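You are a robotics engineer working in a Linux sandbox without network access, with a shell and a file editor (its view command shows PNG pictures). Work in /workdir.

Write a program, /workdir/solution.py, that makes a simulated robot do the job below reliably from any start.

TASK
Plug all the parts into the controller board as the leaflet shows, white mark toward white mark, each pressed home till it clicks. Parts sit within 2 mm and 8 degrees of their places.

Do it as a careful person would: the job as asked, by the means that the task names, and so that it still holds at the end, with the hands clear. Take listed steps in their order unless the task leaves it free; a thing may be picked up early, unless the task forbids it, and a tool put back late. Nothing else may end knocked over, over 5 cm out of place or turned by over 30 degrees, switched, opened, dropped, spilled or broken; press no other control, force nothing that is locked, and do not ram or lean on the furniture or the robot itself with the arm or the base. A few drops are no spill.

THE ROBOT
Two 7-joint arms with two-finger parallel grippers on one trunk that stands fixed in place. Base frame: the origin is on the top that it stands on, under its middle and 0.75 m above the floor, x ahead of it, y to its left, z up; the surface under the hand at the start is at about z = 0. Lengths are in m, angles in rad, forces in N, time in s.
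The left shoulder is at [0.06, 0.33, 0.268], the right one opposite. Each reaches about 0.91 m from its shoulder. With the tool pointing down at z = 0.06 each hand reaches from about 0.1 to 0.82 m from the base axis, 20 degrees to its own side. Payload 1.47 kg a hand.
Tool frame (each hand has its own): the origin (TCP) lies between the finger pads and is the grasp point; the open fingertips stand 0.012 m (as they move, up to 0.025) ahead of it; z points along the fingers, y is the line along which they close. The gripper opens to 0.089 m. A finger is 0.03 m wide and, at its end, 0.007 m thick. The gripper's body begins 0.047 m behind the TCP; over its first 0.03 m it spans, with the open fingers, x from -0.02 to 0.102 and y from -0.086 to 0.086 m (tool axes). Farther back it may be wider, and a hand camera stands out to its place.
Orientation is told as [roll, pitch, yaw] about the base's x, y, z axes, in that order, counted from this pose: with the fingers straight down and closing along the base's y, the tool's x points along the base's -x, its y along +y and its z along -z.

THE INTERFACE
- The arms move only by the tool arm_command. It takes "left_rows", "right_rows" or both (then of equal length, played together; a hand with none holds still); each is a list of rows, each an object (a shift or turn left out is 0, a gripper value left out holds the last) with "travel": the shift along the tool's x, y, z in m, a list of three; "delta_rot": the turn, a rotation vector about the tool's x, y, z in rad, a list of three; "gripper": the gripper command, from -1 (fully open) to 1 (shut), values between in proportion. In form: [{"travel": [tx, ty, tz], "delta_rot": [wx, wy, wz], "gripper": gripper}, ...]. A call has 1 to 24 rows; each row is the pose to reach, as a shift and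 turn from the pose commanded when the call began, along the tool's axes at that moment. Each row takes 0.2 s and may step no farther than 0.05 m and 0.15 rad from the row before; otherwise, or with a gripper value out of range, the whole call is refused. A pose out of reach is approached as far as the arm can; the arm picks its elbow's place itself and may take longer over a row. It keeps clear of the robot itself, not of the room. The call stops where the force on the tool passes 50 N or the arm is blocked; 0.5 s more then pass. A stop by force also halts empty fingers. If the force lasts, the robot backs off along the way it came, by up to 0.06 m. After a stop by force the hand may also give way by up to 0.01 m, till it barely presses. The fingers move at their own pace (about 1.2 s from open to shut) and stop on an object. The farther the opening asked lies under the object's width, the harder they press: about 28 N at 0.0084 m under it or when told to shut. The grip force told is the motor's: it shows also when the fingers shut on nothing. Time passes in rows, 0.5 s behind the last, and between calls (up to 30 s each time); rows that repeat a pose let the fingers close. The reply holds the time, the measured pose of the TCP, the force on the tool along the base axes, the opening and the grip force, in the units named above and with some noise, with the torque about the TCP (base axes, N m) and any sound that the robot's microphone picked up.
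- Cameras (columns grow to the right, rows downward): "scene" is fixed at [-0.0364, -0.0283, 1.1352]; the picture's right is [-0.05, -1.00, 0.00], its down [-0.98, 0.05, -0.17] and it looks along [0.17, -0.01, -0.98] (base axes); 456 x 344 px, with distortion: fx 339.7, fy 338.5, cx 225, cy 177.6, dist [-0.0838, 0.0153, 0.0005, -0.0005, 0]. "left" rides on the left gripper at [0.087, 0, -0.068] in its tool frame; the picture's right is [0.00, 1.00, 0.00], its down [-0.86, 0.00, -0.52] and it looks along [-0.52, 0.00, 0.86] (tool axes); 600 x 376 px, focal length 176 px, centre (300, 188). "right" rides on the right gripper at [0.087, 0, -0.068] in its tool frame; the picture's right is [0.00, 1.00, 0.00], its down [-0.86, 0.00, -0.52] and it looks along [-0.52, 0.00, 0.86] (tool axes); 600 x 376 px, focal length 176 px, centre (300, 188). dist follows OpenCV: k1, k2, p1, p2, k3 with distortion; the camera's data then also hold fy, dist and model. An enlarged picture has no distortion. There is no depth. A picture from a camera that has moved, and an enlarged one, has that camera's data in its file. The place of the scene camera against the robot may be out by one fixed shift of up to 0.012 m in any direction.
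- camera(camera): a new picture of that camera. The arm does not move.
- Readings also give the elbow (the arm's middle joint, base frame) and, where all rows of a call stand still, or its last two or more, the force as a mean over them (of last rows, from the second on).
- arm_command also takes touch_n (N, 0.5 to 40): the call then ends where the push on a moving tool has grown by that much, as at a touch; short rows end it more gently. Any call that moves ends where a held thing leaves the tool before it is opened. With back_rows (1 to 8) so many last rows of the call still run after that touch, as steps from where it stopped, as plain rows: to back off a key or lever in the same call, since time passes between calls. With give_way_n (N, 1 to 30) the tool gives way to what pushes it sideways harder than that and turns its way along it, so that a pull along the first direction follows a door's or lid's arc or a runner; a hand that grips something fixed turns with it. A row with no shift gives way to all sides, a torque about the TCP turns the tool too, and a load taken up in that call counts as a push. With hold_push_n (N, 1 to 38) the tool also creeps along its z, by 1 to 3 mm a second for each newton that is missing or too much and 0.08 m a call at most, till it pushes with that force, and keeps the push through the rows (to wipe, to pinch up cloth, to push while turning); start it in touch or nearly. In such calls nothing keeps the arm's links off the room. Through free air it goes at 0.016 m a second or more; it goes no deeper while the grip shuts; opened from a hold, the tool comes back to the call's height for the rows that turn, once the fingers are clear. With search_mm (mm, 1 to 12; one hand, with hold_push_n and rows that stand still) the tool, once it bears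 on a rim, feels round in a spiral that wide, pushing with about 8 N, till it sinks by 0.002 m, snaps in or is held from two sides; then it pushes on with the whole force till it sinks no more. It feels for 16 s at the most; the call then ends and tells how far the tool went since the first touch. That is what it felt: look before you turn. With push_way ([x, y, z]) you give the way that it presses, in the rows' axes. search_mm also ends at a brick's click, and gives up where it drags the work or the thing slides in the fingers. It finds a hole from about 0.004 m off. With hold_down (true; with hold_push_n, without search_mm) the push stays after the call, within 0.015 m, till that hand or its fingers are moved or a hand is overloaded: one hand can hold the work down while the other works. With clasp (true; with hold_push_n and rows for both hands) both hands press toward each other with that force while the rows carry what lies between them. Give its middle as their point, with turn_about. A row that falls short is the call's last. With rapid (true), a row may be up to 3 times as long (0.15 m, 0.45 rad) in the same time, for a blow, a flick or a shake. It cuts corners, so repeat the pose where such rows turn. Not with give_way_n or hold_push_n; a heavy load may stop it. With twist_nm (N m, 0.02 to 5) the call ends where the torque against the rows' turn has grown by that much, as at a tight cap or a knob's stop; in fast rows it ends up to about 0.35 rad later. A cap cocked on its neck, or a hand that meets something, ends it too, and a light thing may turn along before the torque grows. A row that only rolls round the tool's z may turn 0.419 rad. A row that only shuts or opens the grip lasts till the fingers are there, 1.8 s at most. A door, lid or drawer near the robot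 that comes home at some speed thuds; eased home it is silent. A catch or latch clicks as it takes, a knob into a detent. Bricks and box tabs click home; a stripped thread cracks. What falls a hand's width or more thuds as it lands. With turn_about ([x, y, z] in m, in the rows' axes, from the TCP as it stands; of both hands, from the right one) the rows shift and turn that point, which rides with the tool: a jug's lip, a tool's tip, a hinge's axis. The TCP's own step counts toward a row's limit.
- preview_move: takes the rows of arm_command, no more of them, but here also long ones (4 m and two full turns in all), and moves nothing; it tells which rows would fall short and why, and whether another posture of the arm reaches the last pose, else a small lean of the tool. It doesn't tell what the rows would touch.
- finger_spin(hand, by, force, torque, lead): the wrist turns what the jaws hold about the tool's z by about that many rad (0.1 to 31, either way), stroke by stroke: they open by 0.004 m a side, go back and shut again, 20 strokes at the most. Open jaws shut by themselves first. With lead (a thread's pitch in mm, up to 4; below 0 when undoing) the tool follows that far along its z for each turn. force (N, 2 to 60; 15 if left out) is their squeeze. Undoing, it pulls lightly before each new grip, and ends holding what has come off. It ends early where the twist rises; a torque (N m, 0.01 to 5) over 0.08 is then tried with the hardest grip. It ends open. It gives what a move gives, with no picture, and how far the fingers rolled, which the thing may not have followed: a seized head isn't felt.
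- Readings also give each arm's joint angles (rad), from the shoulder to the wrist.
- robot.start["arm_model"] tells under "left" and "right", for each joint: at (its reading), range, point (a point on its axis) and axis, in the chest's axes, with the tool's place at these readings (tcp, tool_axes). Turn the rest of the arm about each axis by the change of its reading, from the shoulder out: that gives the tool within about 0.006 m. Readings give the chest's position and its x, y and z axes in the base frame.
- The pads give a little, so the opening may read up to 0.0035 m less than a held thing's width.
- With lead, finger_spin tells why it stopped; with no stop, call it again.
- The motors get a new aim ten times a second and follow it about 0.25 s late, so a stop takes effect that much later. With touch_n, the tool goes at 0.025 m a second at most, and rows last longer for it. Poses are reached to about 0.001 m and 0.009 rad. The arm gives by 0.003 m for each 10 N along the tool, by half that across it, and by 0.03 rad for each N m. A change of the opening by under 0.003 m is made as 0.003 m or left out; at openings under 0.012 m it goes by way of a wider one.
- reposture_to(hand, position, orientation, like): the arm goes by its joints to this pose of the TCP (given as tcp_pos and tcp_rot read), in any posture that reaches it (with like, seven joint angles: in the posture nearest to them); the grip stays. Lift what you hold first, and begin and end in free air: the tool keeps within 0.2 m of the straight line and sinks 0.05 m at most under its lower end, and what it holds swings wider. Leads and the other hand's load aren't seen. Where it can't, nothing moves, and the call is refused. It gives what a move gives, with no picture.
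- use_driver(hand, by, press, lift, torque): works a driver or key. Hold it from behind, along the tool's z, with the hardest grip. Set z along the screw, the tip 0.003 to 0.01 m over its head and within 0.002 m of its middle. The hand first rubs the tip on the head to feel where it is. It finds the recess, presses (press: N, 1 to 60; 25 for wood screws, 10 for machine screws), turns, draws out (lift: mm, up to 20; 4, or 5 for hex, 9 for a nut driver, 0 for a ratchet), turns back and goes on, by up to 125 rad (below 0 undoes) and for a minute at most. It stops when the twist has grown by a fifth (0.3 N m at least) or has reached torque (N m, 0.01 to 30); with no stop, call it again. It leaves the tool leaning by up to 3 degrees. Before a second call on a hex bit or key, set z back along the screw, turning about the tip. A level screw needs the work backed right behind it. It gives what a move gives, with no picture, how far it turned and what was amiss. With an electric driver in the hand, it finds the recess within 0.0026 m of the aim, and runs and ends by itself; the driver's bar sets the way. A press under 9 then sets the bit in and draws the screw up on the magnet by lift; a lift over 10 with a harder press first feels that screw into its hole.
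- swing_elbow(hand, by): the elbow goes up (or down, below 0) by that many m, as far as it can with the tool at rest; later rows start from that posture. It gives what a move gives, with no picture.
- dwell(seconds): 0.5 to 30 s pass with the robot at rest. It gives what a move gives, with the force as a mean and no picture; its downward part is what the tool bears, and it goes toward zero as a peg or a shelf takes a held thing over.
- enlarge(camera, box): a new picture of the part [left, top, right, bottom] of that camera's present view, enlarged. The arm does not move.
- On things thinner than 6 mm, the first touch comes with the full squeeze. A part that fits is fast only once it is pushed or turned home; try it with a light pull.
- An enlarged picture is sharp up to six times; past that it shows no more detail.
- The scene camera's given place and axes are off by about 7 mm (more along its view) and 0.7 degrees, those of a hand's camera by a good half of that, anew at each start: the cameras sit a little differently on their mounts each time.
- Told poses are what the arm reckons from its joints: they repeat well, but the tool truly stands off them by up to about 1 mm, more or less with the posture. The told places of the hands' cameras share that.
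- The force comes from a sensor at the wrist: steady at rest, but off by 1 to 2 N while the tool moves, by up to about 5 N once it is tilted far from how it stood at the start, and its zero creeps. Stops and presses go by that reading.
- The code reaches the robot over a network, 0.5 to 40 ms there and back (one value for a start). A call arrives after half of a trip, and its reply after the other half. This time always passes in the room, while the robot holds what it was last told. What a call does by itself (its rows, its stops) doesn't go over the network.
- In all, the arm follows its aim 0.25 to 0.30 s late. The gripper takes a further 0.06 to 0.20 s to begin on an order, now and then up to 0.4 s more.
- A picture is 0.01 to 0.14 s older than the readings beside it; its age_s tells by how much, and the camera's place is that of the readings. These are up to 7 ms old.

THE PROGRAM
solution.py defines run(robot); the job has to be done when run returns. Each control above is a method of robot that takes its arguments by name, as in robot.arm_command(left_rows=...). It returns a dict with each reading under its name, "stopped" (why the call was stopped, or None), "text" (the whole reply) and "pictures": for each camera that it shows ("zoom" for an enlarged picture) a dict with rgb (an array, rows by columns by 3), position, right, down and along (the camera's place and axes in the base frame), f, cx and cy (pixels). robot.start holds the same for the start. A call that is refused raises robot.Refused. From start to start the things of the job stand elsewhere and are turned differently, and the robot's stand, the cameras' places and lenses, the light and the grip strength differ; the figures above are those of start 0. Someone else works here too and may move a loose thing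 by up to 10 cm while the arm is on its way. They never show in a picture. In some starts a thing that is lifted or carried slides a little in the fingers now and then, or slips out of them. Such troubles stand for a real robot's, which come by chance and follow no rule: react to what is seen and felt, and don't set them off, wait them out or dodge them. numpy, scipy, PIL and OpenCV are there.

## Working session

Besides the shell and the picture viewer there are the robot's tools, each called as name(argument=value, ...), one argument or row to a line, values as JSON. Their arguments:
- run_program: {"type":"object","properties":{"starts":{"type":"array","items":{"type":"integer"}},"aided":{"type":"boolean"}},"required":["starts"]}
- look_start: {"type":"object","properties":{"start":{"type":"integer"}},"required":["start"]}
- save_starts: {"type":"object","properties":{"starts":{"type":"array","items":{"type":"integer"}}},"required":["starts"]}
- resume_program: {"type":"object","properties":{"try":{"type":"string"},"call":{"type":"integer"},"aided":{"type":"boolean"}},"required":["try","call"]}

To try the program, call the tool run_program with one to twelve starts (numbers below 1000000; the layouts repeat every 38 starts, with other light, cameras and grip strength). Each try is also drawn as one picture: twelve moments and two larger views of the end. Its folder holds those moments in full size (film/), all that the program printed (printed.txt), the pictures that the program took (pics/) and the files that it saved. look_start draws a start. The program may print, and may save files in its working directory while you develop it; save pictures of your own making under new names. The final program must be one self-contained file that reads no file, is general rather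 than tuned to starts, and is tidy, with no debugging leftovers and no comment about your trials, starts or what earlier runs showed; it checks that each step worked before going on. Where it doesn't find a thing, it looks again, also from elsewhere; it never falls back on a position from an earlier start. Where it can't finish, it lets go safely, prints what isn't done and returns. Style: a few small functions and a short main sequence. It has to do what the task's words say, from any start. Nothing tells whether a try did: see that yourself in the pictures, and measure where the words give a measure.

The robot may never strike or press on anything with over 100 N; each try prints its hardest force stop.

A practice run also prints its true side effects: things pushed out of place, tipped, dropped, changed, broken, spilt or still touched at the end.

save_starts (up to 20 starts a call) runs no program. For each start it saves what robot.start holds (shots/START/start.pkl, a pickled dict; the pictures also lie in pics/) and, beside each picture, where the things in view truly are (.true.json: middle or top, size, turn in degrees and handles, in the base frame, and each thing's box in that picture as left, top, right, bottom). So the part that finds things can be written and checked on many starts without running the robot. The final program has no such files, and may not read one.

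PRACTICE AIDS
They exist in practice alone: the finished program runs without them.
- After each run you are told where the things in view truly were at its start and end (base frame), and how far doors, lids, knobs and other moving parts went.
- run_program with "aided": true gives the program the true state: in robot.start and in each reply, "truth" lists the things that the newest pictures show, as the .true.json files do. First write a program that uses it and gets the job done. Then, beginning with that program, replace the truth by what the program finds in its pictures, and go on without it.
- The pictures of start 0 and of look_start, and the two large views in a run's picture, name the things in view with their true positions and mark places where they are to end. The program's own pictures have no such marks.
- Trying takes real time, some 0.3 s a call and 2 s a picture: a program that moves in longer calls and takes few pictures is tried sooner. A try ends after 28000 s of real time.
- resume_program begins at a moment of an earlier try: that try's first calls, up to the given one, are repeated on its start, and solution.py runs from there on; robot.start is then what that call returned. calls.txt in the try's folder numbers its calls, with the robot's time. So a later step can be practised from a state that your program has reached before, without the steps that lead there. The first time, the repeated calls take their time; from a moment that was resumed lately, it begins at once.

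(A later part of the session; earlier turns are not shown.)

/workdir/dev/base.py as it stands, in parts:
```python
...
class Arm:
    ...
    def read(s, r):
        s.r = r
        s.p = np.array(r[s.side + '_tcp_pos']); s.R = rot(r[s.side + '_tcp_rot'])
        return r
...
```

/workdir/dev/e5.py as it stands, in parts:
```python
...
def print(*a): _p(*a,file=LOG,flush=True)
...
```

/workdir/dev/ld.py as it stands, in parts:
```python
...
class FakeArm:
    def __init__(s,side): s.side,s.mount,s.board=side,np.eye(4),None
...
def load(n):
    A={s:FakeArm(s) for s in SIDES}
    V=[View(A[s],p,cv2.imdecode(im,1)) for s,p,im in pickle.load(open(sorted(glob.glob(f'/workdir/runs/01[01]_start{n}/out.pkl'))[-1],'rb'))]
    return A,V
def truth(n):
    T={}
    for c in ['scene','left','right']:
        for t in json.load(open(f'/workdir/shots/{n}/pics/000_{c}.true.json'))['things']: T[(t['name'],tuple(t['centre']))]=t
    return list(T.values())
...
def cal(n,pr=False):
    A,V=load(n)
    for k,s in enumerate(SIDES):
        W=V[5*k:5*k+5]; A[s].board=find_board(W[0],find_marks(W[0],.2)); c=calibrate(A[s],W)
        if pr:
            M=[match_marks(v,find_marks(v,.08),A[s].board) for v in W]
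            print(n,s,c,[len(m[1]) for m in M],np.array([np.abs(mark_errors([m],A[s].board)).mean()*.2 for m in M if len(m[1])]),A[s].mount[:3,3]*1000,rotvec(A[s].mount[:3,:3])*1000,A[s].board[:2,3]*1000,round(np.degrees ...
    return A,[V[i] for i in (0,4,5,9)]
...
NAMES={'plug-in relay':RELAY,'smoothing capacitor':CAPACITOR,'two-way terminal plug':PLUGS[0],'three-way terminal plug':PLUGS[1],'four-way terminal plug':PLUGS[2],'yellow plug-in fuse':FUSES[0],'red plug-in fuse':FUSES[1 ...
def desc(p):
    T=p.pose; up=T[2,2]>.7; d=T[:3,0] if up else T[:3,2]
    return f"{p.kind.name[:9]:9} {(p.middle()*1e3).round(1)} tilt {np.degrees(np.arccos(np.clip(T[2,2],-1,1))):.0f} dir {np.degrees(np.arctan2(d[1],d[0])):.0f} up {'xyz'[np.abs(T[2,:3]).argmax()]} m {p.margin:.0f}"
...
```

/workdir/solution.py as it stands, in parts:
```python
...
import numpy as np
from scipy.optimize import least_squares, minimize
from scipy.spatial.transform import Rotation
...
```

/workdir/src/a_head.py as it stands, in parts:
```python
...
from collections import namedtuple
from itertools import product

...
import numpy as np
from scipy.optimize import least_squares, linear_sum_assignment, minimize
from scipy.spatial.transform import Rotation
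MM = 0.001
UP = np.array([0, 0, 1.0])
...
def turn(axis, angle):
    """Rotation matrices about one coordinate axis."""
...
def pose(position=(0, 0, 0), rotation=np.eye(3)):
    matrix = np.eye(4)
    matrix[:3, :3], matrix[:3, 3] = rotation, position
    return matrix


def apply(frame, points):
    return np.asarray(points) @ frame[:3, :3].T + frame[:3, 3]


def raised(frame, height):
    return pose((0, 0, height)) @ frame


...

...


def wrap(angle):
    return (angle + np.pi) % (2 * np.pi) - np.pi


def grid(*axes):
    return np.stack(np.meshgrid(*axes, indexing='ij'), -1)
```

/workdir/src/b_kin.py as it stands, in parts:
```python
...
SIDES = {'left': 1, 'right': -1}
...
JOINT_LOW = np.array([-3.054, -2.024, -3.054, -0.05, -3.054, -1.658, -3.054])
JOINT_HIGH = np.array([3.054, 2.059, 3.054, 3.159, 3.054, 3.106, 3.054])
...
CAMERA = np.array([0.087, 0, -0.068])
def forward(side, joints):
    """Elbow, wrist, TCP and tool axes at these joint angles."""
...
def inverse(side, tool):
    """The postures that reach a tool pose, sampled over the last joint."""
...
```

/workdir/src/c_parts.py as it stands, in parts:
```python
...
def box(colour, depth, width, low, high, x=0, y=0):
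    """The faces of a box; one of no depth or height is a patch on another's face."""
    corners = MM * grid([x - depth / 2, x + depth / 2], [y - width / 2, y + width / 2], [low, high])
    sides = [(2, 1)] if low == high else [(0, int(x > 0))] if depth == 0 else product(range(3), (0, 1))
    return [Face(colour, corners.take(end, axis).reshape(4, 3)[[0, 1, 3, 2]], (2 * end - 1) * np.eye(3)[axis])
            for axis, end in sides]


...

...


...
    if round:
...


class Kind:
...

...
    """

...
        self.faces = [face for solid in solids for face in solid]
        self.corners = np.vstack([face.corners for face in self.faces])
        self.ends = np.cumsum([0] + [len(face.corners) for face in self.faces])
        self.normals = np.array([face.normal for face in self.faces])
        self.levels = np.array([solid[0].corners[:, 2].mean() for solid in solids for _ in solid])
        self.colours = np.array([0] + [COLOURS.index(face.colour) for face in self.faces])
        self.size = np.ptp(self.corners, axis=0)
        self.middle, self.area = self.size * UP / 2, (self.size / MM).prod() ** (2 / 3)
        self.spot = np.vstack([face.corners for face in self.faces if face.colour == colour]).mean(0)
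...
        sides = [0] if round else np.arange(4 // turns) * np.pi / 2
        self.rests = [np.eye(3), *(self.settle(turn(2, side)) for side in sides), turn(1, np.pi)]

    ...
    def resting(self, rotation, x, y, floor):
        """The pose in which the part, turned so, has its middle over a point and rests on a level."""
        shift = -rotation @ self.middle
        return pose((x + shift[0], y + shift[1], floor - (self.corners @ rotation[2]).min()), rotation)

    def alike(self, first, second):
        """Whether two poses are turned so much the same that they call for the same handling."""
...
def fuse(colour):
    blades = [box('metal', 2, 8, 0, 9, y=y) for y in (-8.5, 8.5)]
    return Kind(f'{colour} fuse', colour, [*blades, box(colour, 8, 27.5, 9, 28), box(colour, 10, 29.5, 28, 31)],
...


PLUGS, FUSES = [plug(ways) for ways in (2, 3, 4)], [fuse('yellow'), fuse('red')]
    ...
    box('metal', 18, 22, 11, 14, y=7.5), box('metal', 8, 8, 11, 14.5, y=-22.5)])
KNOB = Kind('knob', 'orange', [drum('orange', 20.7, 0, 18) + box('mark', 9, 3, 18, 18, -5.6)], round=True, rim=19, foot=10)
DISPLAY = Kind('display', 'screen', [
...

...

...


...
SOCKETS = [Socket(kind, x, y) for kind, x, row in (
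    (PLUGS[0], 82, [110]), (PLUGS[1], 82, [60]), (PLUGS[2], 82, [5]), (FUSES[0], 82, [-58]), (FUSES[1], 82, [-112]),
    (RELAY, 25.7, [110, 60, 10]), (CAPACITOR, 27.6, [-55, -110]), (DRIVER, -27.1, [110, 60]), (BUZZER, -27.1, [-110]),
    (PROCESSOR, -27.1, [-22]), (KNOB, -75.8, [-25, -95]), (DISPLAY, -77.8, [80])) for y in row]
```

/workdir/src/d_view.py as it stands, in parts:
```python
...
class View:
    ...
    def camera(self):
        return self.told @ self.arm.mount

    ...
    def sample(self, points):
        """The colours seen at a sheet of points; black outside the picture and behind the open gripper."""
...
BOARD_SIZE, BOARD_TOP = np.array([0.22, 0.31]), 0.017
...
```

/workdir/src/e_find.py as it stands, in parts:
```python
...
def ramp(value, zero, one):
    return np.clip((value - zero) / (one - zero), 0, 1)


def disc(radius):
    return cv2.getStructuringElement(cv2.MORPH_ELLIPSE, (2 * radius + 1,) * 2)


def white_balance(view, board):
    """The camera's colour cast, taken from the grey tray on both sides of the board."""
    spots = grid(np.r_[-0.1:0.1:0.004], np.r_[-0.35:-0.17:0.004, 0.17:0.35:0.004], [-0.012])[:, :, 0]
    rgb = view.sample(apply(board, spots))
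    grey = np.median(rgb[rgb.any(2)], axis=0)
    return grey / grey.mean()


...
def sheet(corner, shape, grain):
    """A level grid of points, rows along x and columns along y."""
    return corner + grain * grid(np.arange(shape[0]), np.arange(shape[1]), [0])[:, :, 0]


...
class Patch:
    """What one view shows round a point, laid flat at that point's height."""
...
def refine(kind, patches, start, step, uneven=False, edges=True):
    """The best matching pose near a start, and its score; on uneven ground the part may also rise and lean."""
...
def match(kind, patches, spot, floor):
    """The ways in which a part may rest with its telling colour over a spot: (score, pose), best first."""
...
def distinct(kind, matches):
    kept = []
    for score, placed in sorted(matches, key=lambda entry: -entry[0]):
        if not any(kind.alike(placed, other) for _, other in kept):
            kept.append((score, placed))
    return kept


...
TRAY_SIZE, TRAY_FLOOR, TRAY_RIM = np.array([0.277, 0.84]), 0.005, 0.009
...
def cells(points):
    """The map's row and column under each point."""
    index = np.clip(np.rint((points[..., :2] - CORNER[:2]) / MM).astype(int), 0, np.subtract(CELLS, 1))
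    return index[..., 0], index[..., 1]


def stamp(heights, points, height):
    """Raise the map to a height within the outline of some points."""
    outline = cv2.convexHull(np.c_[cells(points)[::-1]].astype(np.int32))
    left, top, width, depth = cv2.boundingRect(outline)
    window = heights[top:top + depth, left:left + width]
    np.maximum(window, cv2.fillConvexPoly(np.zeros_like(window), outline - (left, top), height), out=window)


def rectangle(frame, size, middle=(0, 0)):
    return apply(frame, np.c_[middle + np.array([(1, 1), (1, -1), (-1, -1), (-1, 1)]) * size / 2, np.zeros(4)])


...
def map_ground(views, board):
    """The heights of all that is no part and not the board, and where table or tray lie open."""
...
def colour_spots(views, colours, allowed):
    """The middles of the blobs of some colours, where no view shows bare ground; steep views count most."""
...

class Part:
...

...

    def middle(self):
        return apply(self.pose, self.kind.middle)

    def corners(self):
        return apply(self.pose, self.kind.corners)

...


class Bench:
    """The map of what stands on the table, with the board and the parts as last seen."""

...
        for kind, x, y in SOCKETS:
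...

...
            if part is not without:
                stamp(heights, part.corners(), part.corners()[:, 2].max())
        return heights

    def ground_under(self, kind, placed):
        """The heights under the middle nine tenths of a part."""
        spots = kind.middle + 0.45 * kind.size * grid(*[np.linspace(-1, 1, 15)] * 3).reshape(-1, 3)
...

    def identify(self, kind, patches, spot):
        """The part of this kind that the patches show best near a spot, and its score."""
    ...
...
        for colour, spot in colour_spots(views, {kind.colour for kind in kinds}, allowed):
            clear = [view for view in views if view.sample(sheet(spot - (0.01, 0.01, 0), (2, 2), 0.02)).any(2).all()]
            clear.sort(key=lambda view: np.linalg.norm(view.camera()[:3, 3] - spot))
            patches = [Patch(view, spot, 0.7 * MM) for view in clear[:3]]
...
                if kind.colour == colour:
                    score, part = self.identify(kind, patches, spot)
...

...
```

View /workdir/start0/pics/000_scene.png

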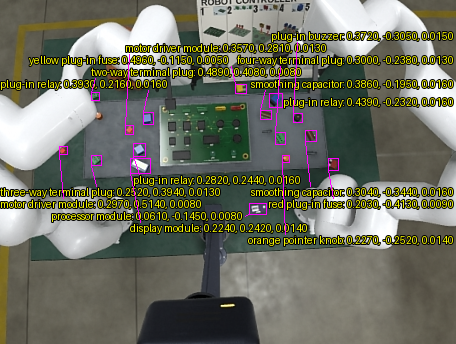

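```bash
cd /workdir; cat > /tmp/p.py <<'E'
s=open('src/e_find.py').read()
old=s[s.index("class Part:"):]
new='''class Part:
    """A part as last seen, with the close views of it; its margin tells how much better that pose matched than others."""

    def __init__(self, kind, placed, margin=0):
        self.kind, self.pose, self.margin, self.patches = kind, placed, margin, []

    def middle(self):
        return apply(self.pose, self.kind.middle)

    def corners(self):
        return apply(self.pose, self.kind.corners)

    def near(self, other):
        return np.linalg.norm((self.middle() - other.middle())[:2]) < 0.024


class Bench:
    """The map of what stands on the table, with the board and the parts as last seen."""

    def __init__(self, ground, level, board, seated):
        self.ground, self.level, self.board, self.seated, self.loose = ground, level, board, seated, []
        self.fixed = ground.copy()
        stamp(self.fixed, rectangle(board, BOARD_SIZE), BOARD_TOP)
        for kind, x, y in SOCKETS:
            size = (0.017, 0.017) if kind is KNOB else kind.size[:2] + 0.005
            stamp(self.fixed, rectangle(board, size, (x * MM, y * MM)), BOARD_TOP + kind.rim)

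    def heights(self, without=None):
        heights = self.fixed.copy()
        for part in [*self.loose, *(Part(socket.kind, socket.seat(self.board)) for socket in self.seated)]:
            if part is not without:
                stamp(heights, part.corners(), part.corners()[:, 2].max())
        return heights

    def ground_under(self, kind, placed):
        """The heights under the middle nine tenths of a part."""
        spots = kind.middle + 0.45 * kind.size * grid(*[np.linspace(-1, 1, 15)] * 3).reshape(-1, 3)
        return self.fixed[cells(apply(placed, spots))]

    def identify(self, kind, patches, spot):
        """The part of this kind that the patches show best near a spot, and its score."""
        floor = min(np.percentile(self.ground_under(kind, pose(spot)), 30), 0.025)
        matches = match(kind, patches, spot, floor)
        if len(patches) > 1 and np.abs(self.ground_under(kind, matches[0][1]) - floor).max() > MM:
            matches = distinct(kind, matches + [refine(kind, patches, placed, 2, True) for _, placed in matches[:4]])
        return matches[0][0], Part(kind, matches[0][1], matches[0][0] - matches[1][0])

    def sightings(self, views, kinds):
        """The parts of these kinds that two or more of the views show and none denies: (score, part)."""
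        allowed = self.level & (self.heights() - self.fixed < MM)
        for colour, spot in colour_spots(views, {kind.colour for kind in kinds}, allowed & (self.fixed < BOARD_TOP + MM)):
            clear = [view for view in views if view.sample(sheet(spot - (0.01, 0.01, 0), (2, 2), 0.02)).any(2).all()]
            clear.sort(key=lambda view: np.linalg.norm(view.camera()[:3, 3] - spot))
            patches = [Patch(view, spot, 0.7 * MM) for view in clear[:3]]
            for kind in dict.fromkeys(kinds) if len(patches) > 1 else []:
                if kind.colour == colour:
                    score, part = self.identify(kind, patches, spot)
                    if score > 0.5 * kind.area and all(patch.score(kind, part.pose) > -0.1 * kind.area for patch in patches):
                        yield score, part

    def seek(self, views):
        """Share out what the views show among the parts that are not seated, so that it matches best in all."""
        kinds, sites = [socket.kind for socket in SOCKETS if socket not in self.seated], {}
        for score, part in sorted(self.sightings(views, kinds), key=lambda entry: -entry[0]):
            site = sites.setdefault(next((first for first in sites if part.near(first)), part), {})
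            site.setdefault(part.kind, (score, part))
        table = [[site.get(kind, (0, None)) for kind in kinds] for site in sites.values()]
        scores = np.reshape([[score for score, _ in row] for row in table], (-1, len(kinds)))
        self.loose = [table[i][j][1] for i, j in zip(*linear_sum_assignment(-scores)) if scores[i, j]]

    def inspect(self, part, view):
        """Fit a part anew with one more close view; tell whether that view shows it."""
        spot = apply(part.pose, part.kind.spot)
        part.patches = [Patch(view, spot, 0.4 * MM), *part.patches[:3]]
        seen = self.identify(part.kind, part.patches, spot)[1]
        score, part.pose = refine(part.kind, part.patches[:1], seen.pose, 1)
        part.margin = seen.margin
        return score > 0.5 * part.kind.area

    def doubtful(self, part):
        """Whether a part needs another close view, from elsewhere."""
        uneven = np.ptp(self.ground_under(part.kind, part.pose)) > MM
        return len(part.patches) < (3 if part.margin < 25 else 2 if uneven else 1)


'''
s=s.replace(old,new)
s=s.replace("allowed = self.level & (self.heights() - self.fixed < MM)\n        for colour, spot in colour_spots(views, {kind.colour for kind in kinds}, allowed & (self.fixed < BOARD_TOP + MM)):","allowed = self.level & (self.heights() - self.ground < MM)\n        for colour, spot in colour_spots(views, {kind.colour for kind in kinds}, allowed):")
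open('src/e_find.py','w').write(s)

s=open('src/a_head.py').read()
s=s.replace("import least_squares, minimize","import least_squares, linear_sum_assignment, minimize").replace("from itertools import product","from itertools import product")
open('src/a_head.py','w').write(s)

s=open('src/c_parts.py').read()
s=s.replace('''    """A kind of part: its telling colour, its solids as lists of faces, and how many turns of it look alike."""

    def __init__(self, name, colour, solids, turns=1, round=False):
        self.name, self.colour, self.solids, self.turns, self.round = name, colour, solids, turns, round
''','''    """A kind of part: its telling colour, its solids as lists of faces and how many turns of it look alike.

    Its socket's rim and, once it is seated, its foot lie so many mm over the board.
    """

    def __init__(self, name, colour, solids, turns=1, round=False, rim=8, foot=0):
        self.name, self.colour, self.turns, self.round, self.rim, self.foot = name, colour, turns, round, rim * MM, foot * MM
''')
s=s.replace('''        sides = [0] if round''','''        self.skin = np.vstack([skin(solid, round) for solid in solids])
        sides = [0] if round''')
s=s.replace('''class Kind:''','''def shell(low, high, step):
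    """Points all over the faces of a box."""
    points = grid(*(np.linspace(a, b, int((b - a) / step) + 2) for a, b in zip(low, high)))
    return points[(np.isclose(points, low) | np.isclose(points, high)).any(3)]


def skin(solid, round):
    """Points all over a solid."""
    corners = np.vstack([face.corners for face in solid])
    if round:
        return np.linspace(corners[:24], corners[24:48], 24).reshape(-1, 3)
    return shell(corners.min(0), corners.max(0), 1.5 * MM)


class Kind:''')
s=s.replace("box(colour, 10, 29.5, 28, 31)], turns=2)","box(colour, 10, 29.5, 28, 31)],\n                turns=2, rim=11, foot=2)")
s=s.replace("+ box('mark', 9, 3, 18, 18, -5.6)], round=True)","+ box('mark', 9, 3, 18, 18, -5.6)], round=True, rim=19, foot=10)")
s=s.replace('''# The sockets in the leaflet's order: the kind of part and its place in the board's frame (mm).
Socket = namedtuple('Socket', 'kind x y')
''','''
class Socket(namedtuple('Socket', 'kind x y')):
    """The kind of part that a socket takes and its place in the board's frame (mm)."""

    def seat(self, board):
        return board @ pose((self.x * MM, self.y * MM, self.kind.foot))


# In the leaflet's order.
''')
open('src/c_parts.py','w').write(s)
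E
python /tmp/p.py
cat > src/f_plan.py <<'E'
# ---------------------------------------------------------------- room for the arms

OPEN, PLAY, HOVER = 0.089, 0.005, 0.08
# One finger, from the middle of its tip's inner edge, and the rest of the hand, in the tool's axes (mm).
FINGER = MM * np.vstack([shell((-15, 0, -38), (15, 7, 0), 5), shell((-8, 7, -38), (8, 13, -10), 7),
                         shell((-18, 0, -72), (18, 42, -38), 11)])
BODY = MM * np.vstack([shell(low, high, 16) for low, high in (
    ((-32, -54, -80), (32, 54, -43)), ((-62, -54, -155), (41, 54, -78)), ((32, -18, -105), (102, 18, -57)),
    ((102, -18, -105), (115, 18, -70)), ((-48, -48, -290), (48, 48, -155)))])


def reach(opening):
    """How far the fingertips stand ahead of the TCP."""
    return 0.0252 - 2.6 * (opening - 0.018) ** 2


def fingers(*openings):
    one = np.vstack([FINGER + (0, opening / 2, reach(opening)) for opening in openings])
    return np.vstack([one, one * (1, -1, 1)])


def strain(joints):
    """How awkward postures are: twisted, stretched or near the joints' limits."""
    margins = np.minimum(joints - JOINT_LOW, JOINT_HIGH - joints)
    return (joints ** 2 @ (0.2, 0, 1, 0, 1, 0, 0) + 4 * (np.maximum(0.6 - margins, 0) ** 2).sum(-1)
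            + 20 * np.maximum(1.2 - joints[..., 3], 0) ** 2 + 20 * np.maximum(joints[..., 3] - 2.7, 0))


class Room:
    """What a map of heights leaves free for the fingers, the hand and the forearm."""

    def __init__(self, heights):
        self.near, self.wide = cv2.dilate(heights, disc(2)), cv2.dilate(heights, disc(6))
        self.far = cv2.dilate(heights, np.ones((101, 101), np.uint8))

    @staticmethod
    def above(heights, points):
        return (points[..., 2] - heights[cells(points)]).min(-1)

    def gaps(self, tool, *openings):
        """How far the hand could still sink: if it is placed well, and if it is some mm off to a side."""
        tips, body = apply(tool, fingers(*openings)), self.above(self.wide, apply(tool, BODY))
        return min(self.above(self.near, tips), body), min(self.above(self.wide, tips), body - 0.005)

    def forearm_clear(self, side, joints):
        elbow, wrist, _, _ = forward(side, joints)
        return self.above(self.far, np.linspace(elbow, wrist, 10, axis=-2)) > 0.06

    def postures(self, side, tool):
        joints = inverse(side, tool)
        return joints[self.forearm_clear(side, joints)]

    def passable(self, side, start, end, points):
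        """Whether the arm, with these points of the tool, goes by its joints from one posture to another in free air."""
        path = np.linspace(start, end, 25)
        _, _, tcp, axes = forward(side, path)
        strays = np.linalg.norm(tcp - np.linspace(tcp[0], tcp[-1], 25), axis=1).max() > 0.18
        sinks = tcp[:, 2].min() < tcp[[0, -1], 2].min() - 0.045
        gaps = self.above(self.wide, tcp[:, None] + points @ axes.transpose(0, 2, 1))
        return not (strays or sinks) and gaps.min() > min(0.025, *gaps[[0, -1]] - MM) and self.forearm_clear(side, path[1:-1]).all()


# ---------------------------------------------------------------- planning

# A grip holds the part at a pose in the tool's frame. A step carries it so to a goal: its seat, or a free spot.
Grip = namedtuple('Grip', 'cost arm hold width')
Step = namedtuple('Step', 'cost grip goal seats')


def squeeze(skin):
    """Where the pads meet a part, given by its points from between the fingertips: (extent, middle, width)."""
    aside, ahead = np.abs(skin[:, 0]) - 0.015, skin[:, 2]
    may, surely = skin[(aside < 1.5 * MM) & (ahead < 1.5 * MM), 1], skin[(aside < -MM) & (ahead < -MM)]
    touched = [surely[np.abs(surely[:, 1] - end) < 0.3 * MM] for end in (may.min(initial=1), may.max(initial=-1))]
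    if min(map(len, touched)) == 0:
        return 0, None, None
    extent = min(np.ptp(points, axis=0).sum() for points in touched)
    return extent, np.mean([points.mean(0) for points in touched], axis=0), np.ptp(may)


def squared(rotation):
    """A part's turn with that of its axes set plumb that is nearest to it."""
    axis = np.argmax(np.abs(rotation[2]))
    top = rotation[:, axis] * np.sign(rotation[2, axis])
    return Rotation.from_rotvec(np.cross(top, UP)).as_matrix() @ rotation


def flips(kind, placed):
    """How often a part has to be tipped over before it can be seated; a fuse is seated straight from its side."""
    return max(int(1.5 - np.clip(placed[2, 2] / 1.4, -0.51, 0.51)) - (kind in FUSES), 0)


class Planner:
    """Finds the next step toward seating a part in a socket."""

    def __init__(self, bench, arms, part, socket, barred):
        self.bench, self.arms, self.part, self.kind, self.socket, self.barred = bench, arms, part, part.kind, socket, barred
        self.heights = bench.heights(without=part)
        self.room = Room(self.heights)

    def effort(self, arm, tool):
        """What it costs an arm to come down to a pose; infinite if it can't, or has failed there."""
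        if any(arm is other and close(tool, failed, 0.02, 0.2) for other, failed in self.barred):
            return np.inf
        return np.mean([strain(self.room.postures(arm.side, raised(tool, lift))).min(initial=np.inf) for lift in (0, HOVER)]) / 3

    def placings(self, placed, rotation, across):
        """Good places for the hand, so turned, round a part: (cost, tool pose, width)."""
        kind, lying = self.kind, abs(placed[2, 2]) < 0.7
        middle, skin = apply(placed, kind.middle), apply(placed, kind.skin)
        span, tilt = np.ptp(skin @ rotation[:, 1]), np.arccos(np.clip(-rotation[2, 2], -1, 1))
        for offset in MM * (np.arange(-18, 19, 3) if lying else np.arange(-12, 13, 6)):
            tool = pose(middle + offset * across - reach(span) * rotation[:, 2], rotation)
            gap, safe_gap = self.room.gaps(tool, span, span + 2 * PLAY)
            over_foot = middle[2] - 0.015 * np.sin(tilt) - skin[:, 2].min()
            for lift in {max(1.5 * MM - gap, height * MM - over_foot) for height in ([2] if lying else [4, 6.5, 9, 11.5, 14])}:
                tips = middle + offset * across + lift * UP
                extent, touch, width = squeeze((skin - tips) @ rotation)
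                if extent > 0.004:
                    touch = tips + rotation @ touch
                    lever = np.linalg.norm(np.cross(touch - middle, rotation[:, 1]))
                    cost = 4 * ramp(extent, 0.024, 0) + 80 * lever + 1.5 * ramp(safe_gap + lift, MM, -0.002)
                    yield cost, raised(tool, lift) @ pose((0, (touch - tips) @ rotation[:, 1], 0)), width

    def grips(self, placed):
        """The ways to take a part with the hand clear of all else, best first."""
        axes, found = placed[:3, :3], []
        plumb = np.argmax(np.abs(axes[2]))
        down, count = -np.sign(axes[2, plumb]) * axes[:, plumb], 12 if self.kind.round and plumb == 2 else 4
        tilts = (0, 20, 40) if placed[2, 2] > 0.7 else (0, 15, 30, 37, 45, 52, 60)
        for spin, tilt in product(range(count), {*tilts, *np.negative(tilts)}):
            closing = Rotation.from_rotvec(down * 2 * np.pi * spin / count).apply(axes[:, plumb - 1])
            straight = np.c_[np.cross(closing, down), closing, down]
            rotation = straight @ turn(1, np.radians(tilt))
            for cost, tool, width in sorted(self.placings(placed, rotation, straight[:, 0]), key=lambda entry: entry[0])[:7]:
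                if width < OPEN - 2 * PLAY and self.room.gaps(raised(tool, HOVER), OPEN)[1] > 0.015:
                    found += [Grip(cost + self.effort(arm, tool) - 1.5 * arm.hovers(tool), arm, np.linalg.inv(tool) @ placed, width)
                              for arm in self.arms]
        return sorted((grip for grip in found if grip.cost < np.inf), key=lambda grip: grip.cost)

    def seatings(self, placed):
        """The steps that carry a part straight to its seat."""
        for grip, spin in product(self.grips(placed), range(self.kind.turns)):
            seat = self.socket.seat(grip.arm.board) @ pose(rotation=turn(2, 2 * np.pi * spin / self.kind.turns))
            tool = seat @ np.linalg.inv(grip.hold)
            tilt, facing = np.arccos(np.clip(-tool[2, 2], -1, 1)), abs(tool[:3, 1] @ grip.arm.board[:3, 1])
            beyond = (apply(tool, CAMERA) - seat[:3, 3]) @ grip.arm.board[:3, 0]
            if tilt < (1.1 if self.kind in FUSES else 0.4) and beyond < 0.03:
                gap, safe_gap = self.room.gaps(tool, grip.width, grip.width + 2 * PLAY)
                if gap > -0.004:
                    cost = 2 * ramp(gap, 0, -0.004) + ramp(safe_gap, 0, -0.01) + 4 * tilt - 0.3 * facing
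                    yield Step(grip.cost + cost + self.effort(grip.arm, tool), grip, seat, True)

    def spots(self, placed):
        """Level places with room round them, well apart: (cost, point)."""
        room = MM * cv2.distanceTransform(np.uint8(self.bench.level & (self.heights < TRAY_RIM - MM)), cv2.DIST_L2, 3)
        points = sheet(np.array([0.1, -0.65, 0]), (45, 130), 0.01).reshape(-1, 3)
        points = points[room[cells(points)] > np.linalg.norm(self.kind.size[:2]) / 2 + 0.015]
        points[:, 2] = self.heights[cells(points)]
        ends = placed[:3, 3], self.socket.seat(self.bench.board)[:3, 3]
        costs = 60 * np.maximum(0.06 - room[cells(points)], 0) + sum(np.linalg.norm(points - end, axis=1) for end in ends)
        kept = []
        for index in np.argsort(costs):
            if all(np.linalg.norm(points[index] - other) > 0.05 for _, other in kept):
                kept.append((costs[index], points[index]))
        return kept[:24]

    def set_downs(self, placed, tip_over):
        """The steps that carry a part to a free spot, as it rests or tipped a quarter turn toward upright."""
        ways = {}
        for grip in self.grips(placed):
            held = np.linalg.inv(grip.hold)
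            for quarter in (1, -1) if tip_over else (0,):
                rest = squared(placed[:3, :3] @ Rotation.from_rotvec(held[:3, 1] * quarter * np.pi / 2).as_matrix())
                tool = self.kind.resting(rest, 0, 0, 0) @ held
                if (not tip_over or rest[2, 2] > placed[2, 2] + 0.5) and apply(tool, np.vstack([fingers(grip.width), BODY]))[:, 2].min() > 1.5 * MM:
                    tilt = np.arccos(np.clip(-tool[2, 2], -1, 1))
                    ways.setdefault((grip.arm, held[:3, :3].round(2).tobytes()), (grip.cost + tilt * (1 if tip_over else 3), grip, rest))
        for (cost, grip, rest), (spot_cost, spot) in product(sorted(ways.values(), key=lambda way: way[0])[:6], self.spots(placed)):
            for yaw in np.arange(12) * np.pi / 6:
                goal = self.kind.resting(turn(2, yaw) @ rest, *spot)
                tool = goal @ np.linalg.inv(grip.hold)
                gap, safe_gap = self.room.gaps(tool, grip.width + 2 * PLAY)
                if gap > MM:
                    cramped = 2 * ramp(safe_gap, MM, -0.005) + goal[0, 2]
                    yield Step(cost + spot_cost + cramped + self.effort(grip.arm, tool), grip, goal, False)

    def first_step(self, placed, set_downs):
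        """The best first step of a way to seat the part with so many set-downs between, or None."""
        needed = flips(self.kind, placed)
        if needed > set_downs:
            return None
        steps = self.set_downs(placed, needed == set_downs) if set_downs else self.seatings(placed)
        tried = []
        for step in sorted(steps, key=lambda step: step.cost):
            if step.cost < np.inf and len(tried) < 8 and not any(close(step.goal, goal, 0.06, 0.6) for goal in tried):
                if step.seats or self.first_step(step.goal, set_downs - 1):
                    return step
                tried.append(step.goal)

    def plan(self):
        needed = flips(self.kind, self.part.pose)
        return self.first_step(self.part.pose, needed) or self.first_step(self.part.pose, needed + 1)


E
python - <<'E'
s=open('/workdir/src/a_head.py').read()
s=s.replace('''def wrap(angle)''','''def close(first, second, distance, angle):
    """Whether two poses differ by less than a distance and an angle."""
    return (np.linalg.norm(first[:3, 3] - second[:3, 3]) < distance
            and (first[:3, :3] * second[:3, :3]).sum() > 1 + 2 * np.cos(angle))


def wrap(angle)''')
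open('/workdir/src/a_head.py','w').write(s)
s=open('/workdir/dev/ld.py').read()
s=s.replace('[a-e]_*','[a-f]_*').replace("s.side,s.mount,s.board=side,np.eye(4),None","s.side,s.mount,s.board=side,np.eye(4),None\n    def hovers(s,t): return False")
open('/workdir/dev/ld.py','w').write(s)
E
cat > dev/t_seek.py <<'E'
exec(open('dev/ld.py').read())
for n in map(int,sys.argv[1:]):
    A,V=cal(n); B=A['right'].board
    for a in A.values(): a.cast=white_balance([v for v in V if v.arm is a][0],B)
    t=time.time(); b=Bench(*map_ground(V,B),B,[]); b.seek(V); print('START',n,round(time.time()-t),len(b.loose))
    T=[t for t in truth(n) if t['name'] in NAMES]
    for p in b.loose:
        t=min(T,key=lambda t:np.linalg.norm(t['centre']-p.middle())); e=(p.middle()-t['centre'])*1e3
        bad=NAMES[t['name']] is not p.kind or np.linalg.norm(e)>3
        if bad: print(' ',desc(p),'|',(e.round(1),t['yaw'],t['tilt']) if np.linalg.norm(e)<20 else '')
    pickle.dump((b.ground,b.level,b.board,[(list(NAMES.values()).index(p.kind),p.pose) for p in b.loose]),open(f'/tmp/bench{n}.pkl','wb'))
E
cat > dev/t_plan.py <<'E'
exec(open('dev/ld.py').read())
def sdesc(st,placed):
    g=st.grip; a=placed@np.linalg.inv(g.hold); b=st.goal@np.linalg.inv(g.hold)
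    f=lambda T:f"tilt {np.degrees(np.arcsin(-T[2,0])):3.0f} yaw {np.degrees(np.arctan2(-T[0,1],T[1,1])):4.0f} z {T[2,3]*1e3:3.0f}"
    return f"{g.arm.side[0]} c{g.cost:4.1f}/{st.cost:4.1f} w{g.width*1e3:4.1f} {f(a)} -> {'SEAT' if st.seats else (st.goal[:2,3]*1e3).round()} {f(b)} tip/foot {apply(np.linalg.inv(g.hold),fingers(g.width))[:,2].min()*1e3:.1f}"
if __name__=='__main__':
  for n in map(int,sys.argv[1:]):
    ground,level,B,P=pickle.load(open(f'/tmp/bench{n}.pkl','rb')); b=Bench(ground,level,B,[]); b.loose=[Part(list(NAMES.values())[k],T) for k,T in P]
    A=[FakeArm(s) for s in SIDES]
    for a in A: a.board=B
    print('START',n,B[:2,3])
    for so in SOCKETS:
        p=min((p for p in b.loose if p.kind is so.kind),key=lambda p:flips(p.kind,p.pose))
        while 1:
            t=time.time(); st=Planner(b,A,p,so,[]).plan()
            print(f"{p.kind.name[:8]:8} {(p.middle()[:2]*1e3).round()} {time.time()-t:.1f}s",st and sdesc(st,p.pose))
            if st is None or st.seats: break
            p.pose=st.goal
        b.loose.remove(p); b.seated.append(so)
E
export OMP_NUM_THREADS=1; (python dev/t_seek.py 10 19 1 > /tmp/o1 &  python dev/t_seek.py 28 30 7 > /tmp/o2; wait); cat /tmp/o1 /tmp/o2; python dev/t_plan.py 1
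```

```text
START 10 32 17
  display   [161.9 166.9   8.8] tilt 0 dir 41 up z m 802 | 
  red fuse  [ 141.1 -175.7   14.1] tilt 87 dir -45 up y m 61 | (array([4.1, 6.3, 9.1]), 46.0, 88)
START 19 32 17
  red fuse  [ 165.2 -464.1    9.3] tilt 90 dir -5 up x m 222 | 
  knob      [ 187.5 -394.    14. ] tilt 0 dir -153 up z m 112 | 
START 1 34 17
  capacitor [ 142.2 -450.2   10.9] tilt 90 dir 143 up x m 9 | 
START 28 31 17
  knob      [ 119.5 -496.3    9. ] tilt 0 dir -110 up z m 79 | 
START 30 32 17
  knob      [397.7 140.   14. ] tilt 0 dir 13 up z m 126 | 
START 7 33 17
  knob      [443.3 212.1  14. ] tilt 0 dir -100 up z m 86 | 
START 1 [0.33 0.02]
2-way pl [381. 316.] 2.9s r c 1.4/ 2.4 w16.0 tilt -52 yaw -142 z  34 -> [390. 300.] tilt  38 yaw  128 z  37 tip/foot 2.6
2-way pl [390. 300.] 0.8s l c 0.6/ 0.4 w16.0 tilt  -0 yaw  -52 z  39 -> SEAT tilt  -0 yaw   -0 z  51 tip/foot 9.0
3-way pl [283. 304.] 2.9s l c 1.2/ 2.2 w23.6 tilt -52 yaw    4 z  34 -> [280. 290.] tilt  38 yaw -176 z  37 tip/foot 2.6
3-way pl [280. 290.] 0.8s r c 0.5/ 0.3 w23.6 tilt  -0 yaw    4 z  39 -> SEAT tilt  -0 yaw   -0 z  51 tip/foot 9.0
4-way pl [ 435. -418.] 2.1s r c 4.2/ 5.4 w31.2 tilt -52 yaw   84 z  35 -> [ 340. -320.] tilt  38 yaw -156 z  36 tip/foot 2.6
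4-way pl [ 340. -320.] 0.8s l c 1.6/ 1.3 w31.2 tilt  -0 yaw   24 z  39 -> SEAT tilt  -0 yaw   -0 z  51 tip/foot 9.0
yellow f [ 443. -164.] 0.5s r c 4.8/ 8.5 w27.5 tilt  42 yaw -106 z  39 -> SEAT tilt -45 yaw  180 z  47 tip/foot -0.6
red fuse [ 173. -314.] 0.4s r c 2.3/ 7.4 w27.5 tilt -57 yaw    2 z  28 -> SEAT tilt  30 yaw   -0 z  45 tip/foot -3.6
relay    [ 433. -291.] 3.4s r c 1.3/ 2.4 w28.0 tilt -52 yaw -115 z  34 -> [ 350. -280.] tilt  38 yaw -145 z  35 tip/foot 1.5
relay    [ 350. -280.] 0.8s l c 0.6/ 0.3 w22.0 tilt  -0 yaw  125 z  39 -> SEAT tilt  -0 yaw   -0 z  51 tip/foot 9.0
relay    [304. 206.] 3.3s l c 2.2/ 3.8 w28.0 tilt  30 yaw   88 z  36 -> [310. 280.] tilt -60 yaw   28 z  34 tip/foot 3.8
relay    [310. 280.] 0.8s r c 0.5/ 0.3 w22.0 tilt  -0 yaw  118 z  39 -> SEAT tilt  -0 yaw   -0 z  51 tip/foot 9.0
relay    [371. 222.] 2.1s l c 2.2/ 3.8 w28.0 tilt  30 yaw -174 z  40 -> [350. 240.] tilt -60 yaw   66 z  34 tip/foot 3.8
relay    [350. 240.] 0.8s r c 0.5/ 0.3 w22.0 tilt   0 yaw  156 z  39 -> SEAT tilt   0 yaw   -0 z  51 tip/foot 9.0
capacito [ 396. -178.] 3.3s l c 1.1/ 2.6 w21.8 tilt  30 yaw  -73 z  36 -> [ 350. -280.] tilt -60 yaw  107 z  32 tip/foot 1.5
capacito [ 350. -280.] 2.0s l c 0.4/ 1.0 w21.8 tilt  -0 yaw  107 z  37 -> SEAT tilt  -0 yaw   -0 z  49 tip/foot 6.5
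capacito [ 142. -450.] 8.1s r c 1.2/ 2.7 w21.8 tilt  37 yaw  143 z  31 -> [ 367. -282.] tilt  37 yaw  173 z  36 tip/foot -31.2
capacito [ 350. -280.] 3.7s l c 1.2/ 2.6 w21.8 tilt  30 yaw   -7 z  36 -> [ 320. -280.] tilt -60 yaw  113 z  32 tip/foot 1.5
capacito [ 320. -280.] 2.0s l c 0.4/ 1.0 w21.8 tilt  -0 yaw  113 z  37 -> SEAT tilt  -0 yaw   -0 z  49 tip/foot 6.5
motor dr [171. 339.] 8.3s r c 0.5/ 1.7 w22.6 tilt  30 yaw  162 z  32 -> [411. 342.] tilt  30 yaw  102 z  37 tip/foot -42.0
motor dr [400. 340.] 2.9s r c 2.7/ 4.9 w16.0 tilt -45 yaw -168 z  35 -> [330. 350.] tilt  45 yaw  132 z  40 tip/foot 6.7
motor dr [330. 350.] 0.7s l c 1.9/ 2.0 w17.0 tilt  -0 yaw   42 z  39 -> SEAT tilt  -0 yaw   -0 z  51 tip/foot 9.0
motor dr [212. 379.] 8.7s l c 1.0/ 2.6 w22.6 tilt  37 yaw -135 z  37 -> [191. 497.] tilt  37 yaw -105 z  32 tip/foot -42.0
motor dr [180. 500.] 2.8s l c 3.0/ 4.0 w16.0 tilt -60 yaw  165 z  28 -> [260. 350.] tilt  30 yaw -165 z  41 tip/foot 6.8
motor dr [260. 350.] 0.6s r c 1.6/ 1.4 w17.0 tilt  -0 yaw  105 z  39 -> SEAT tilt  -0 yaw   -0 z  51 tip/foot 9.0
buzzer   [ 404. -356.] 3.8s r c 2.6/ 3.2 w24.7 tilt  -0 yaw  -89 z  37 -> SEAT tilt  -0 yaw   -0 z  49 tip/foot 6.5
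processo [  96. -144.] 0.6s l c 0.4/ 0.5 w27.0 tilt  -0 yaw    4 z  34 -> SEAT tilt  -0 yaw   90 z  51 tip/foot 9.0
knob     [ 134. -252.] 0.4s l c 3.5/ 6.0 w20.7 tilt -20 yaw  100 z  33 -> SEAT tilt -20 yaw   90 z  60 tip/foot 4.0
knob     [379. 407.] 1.5s l c 2.8/ 4.1 w20.7 tilt  -0 yaw  -18 z  37 -> SEAT tilt  -0 yaw   -0 z  59 tip/foot 6.5
display  [241. 213.] 0.8s r c 0.5/ 0.6 w31.0 tilt  -0 yaw  -11 z  39 -> SEAT tilt  -0 yaw  -90 z  51 tip/foot 9.0
```

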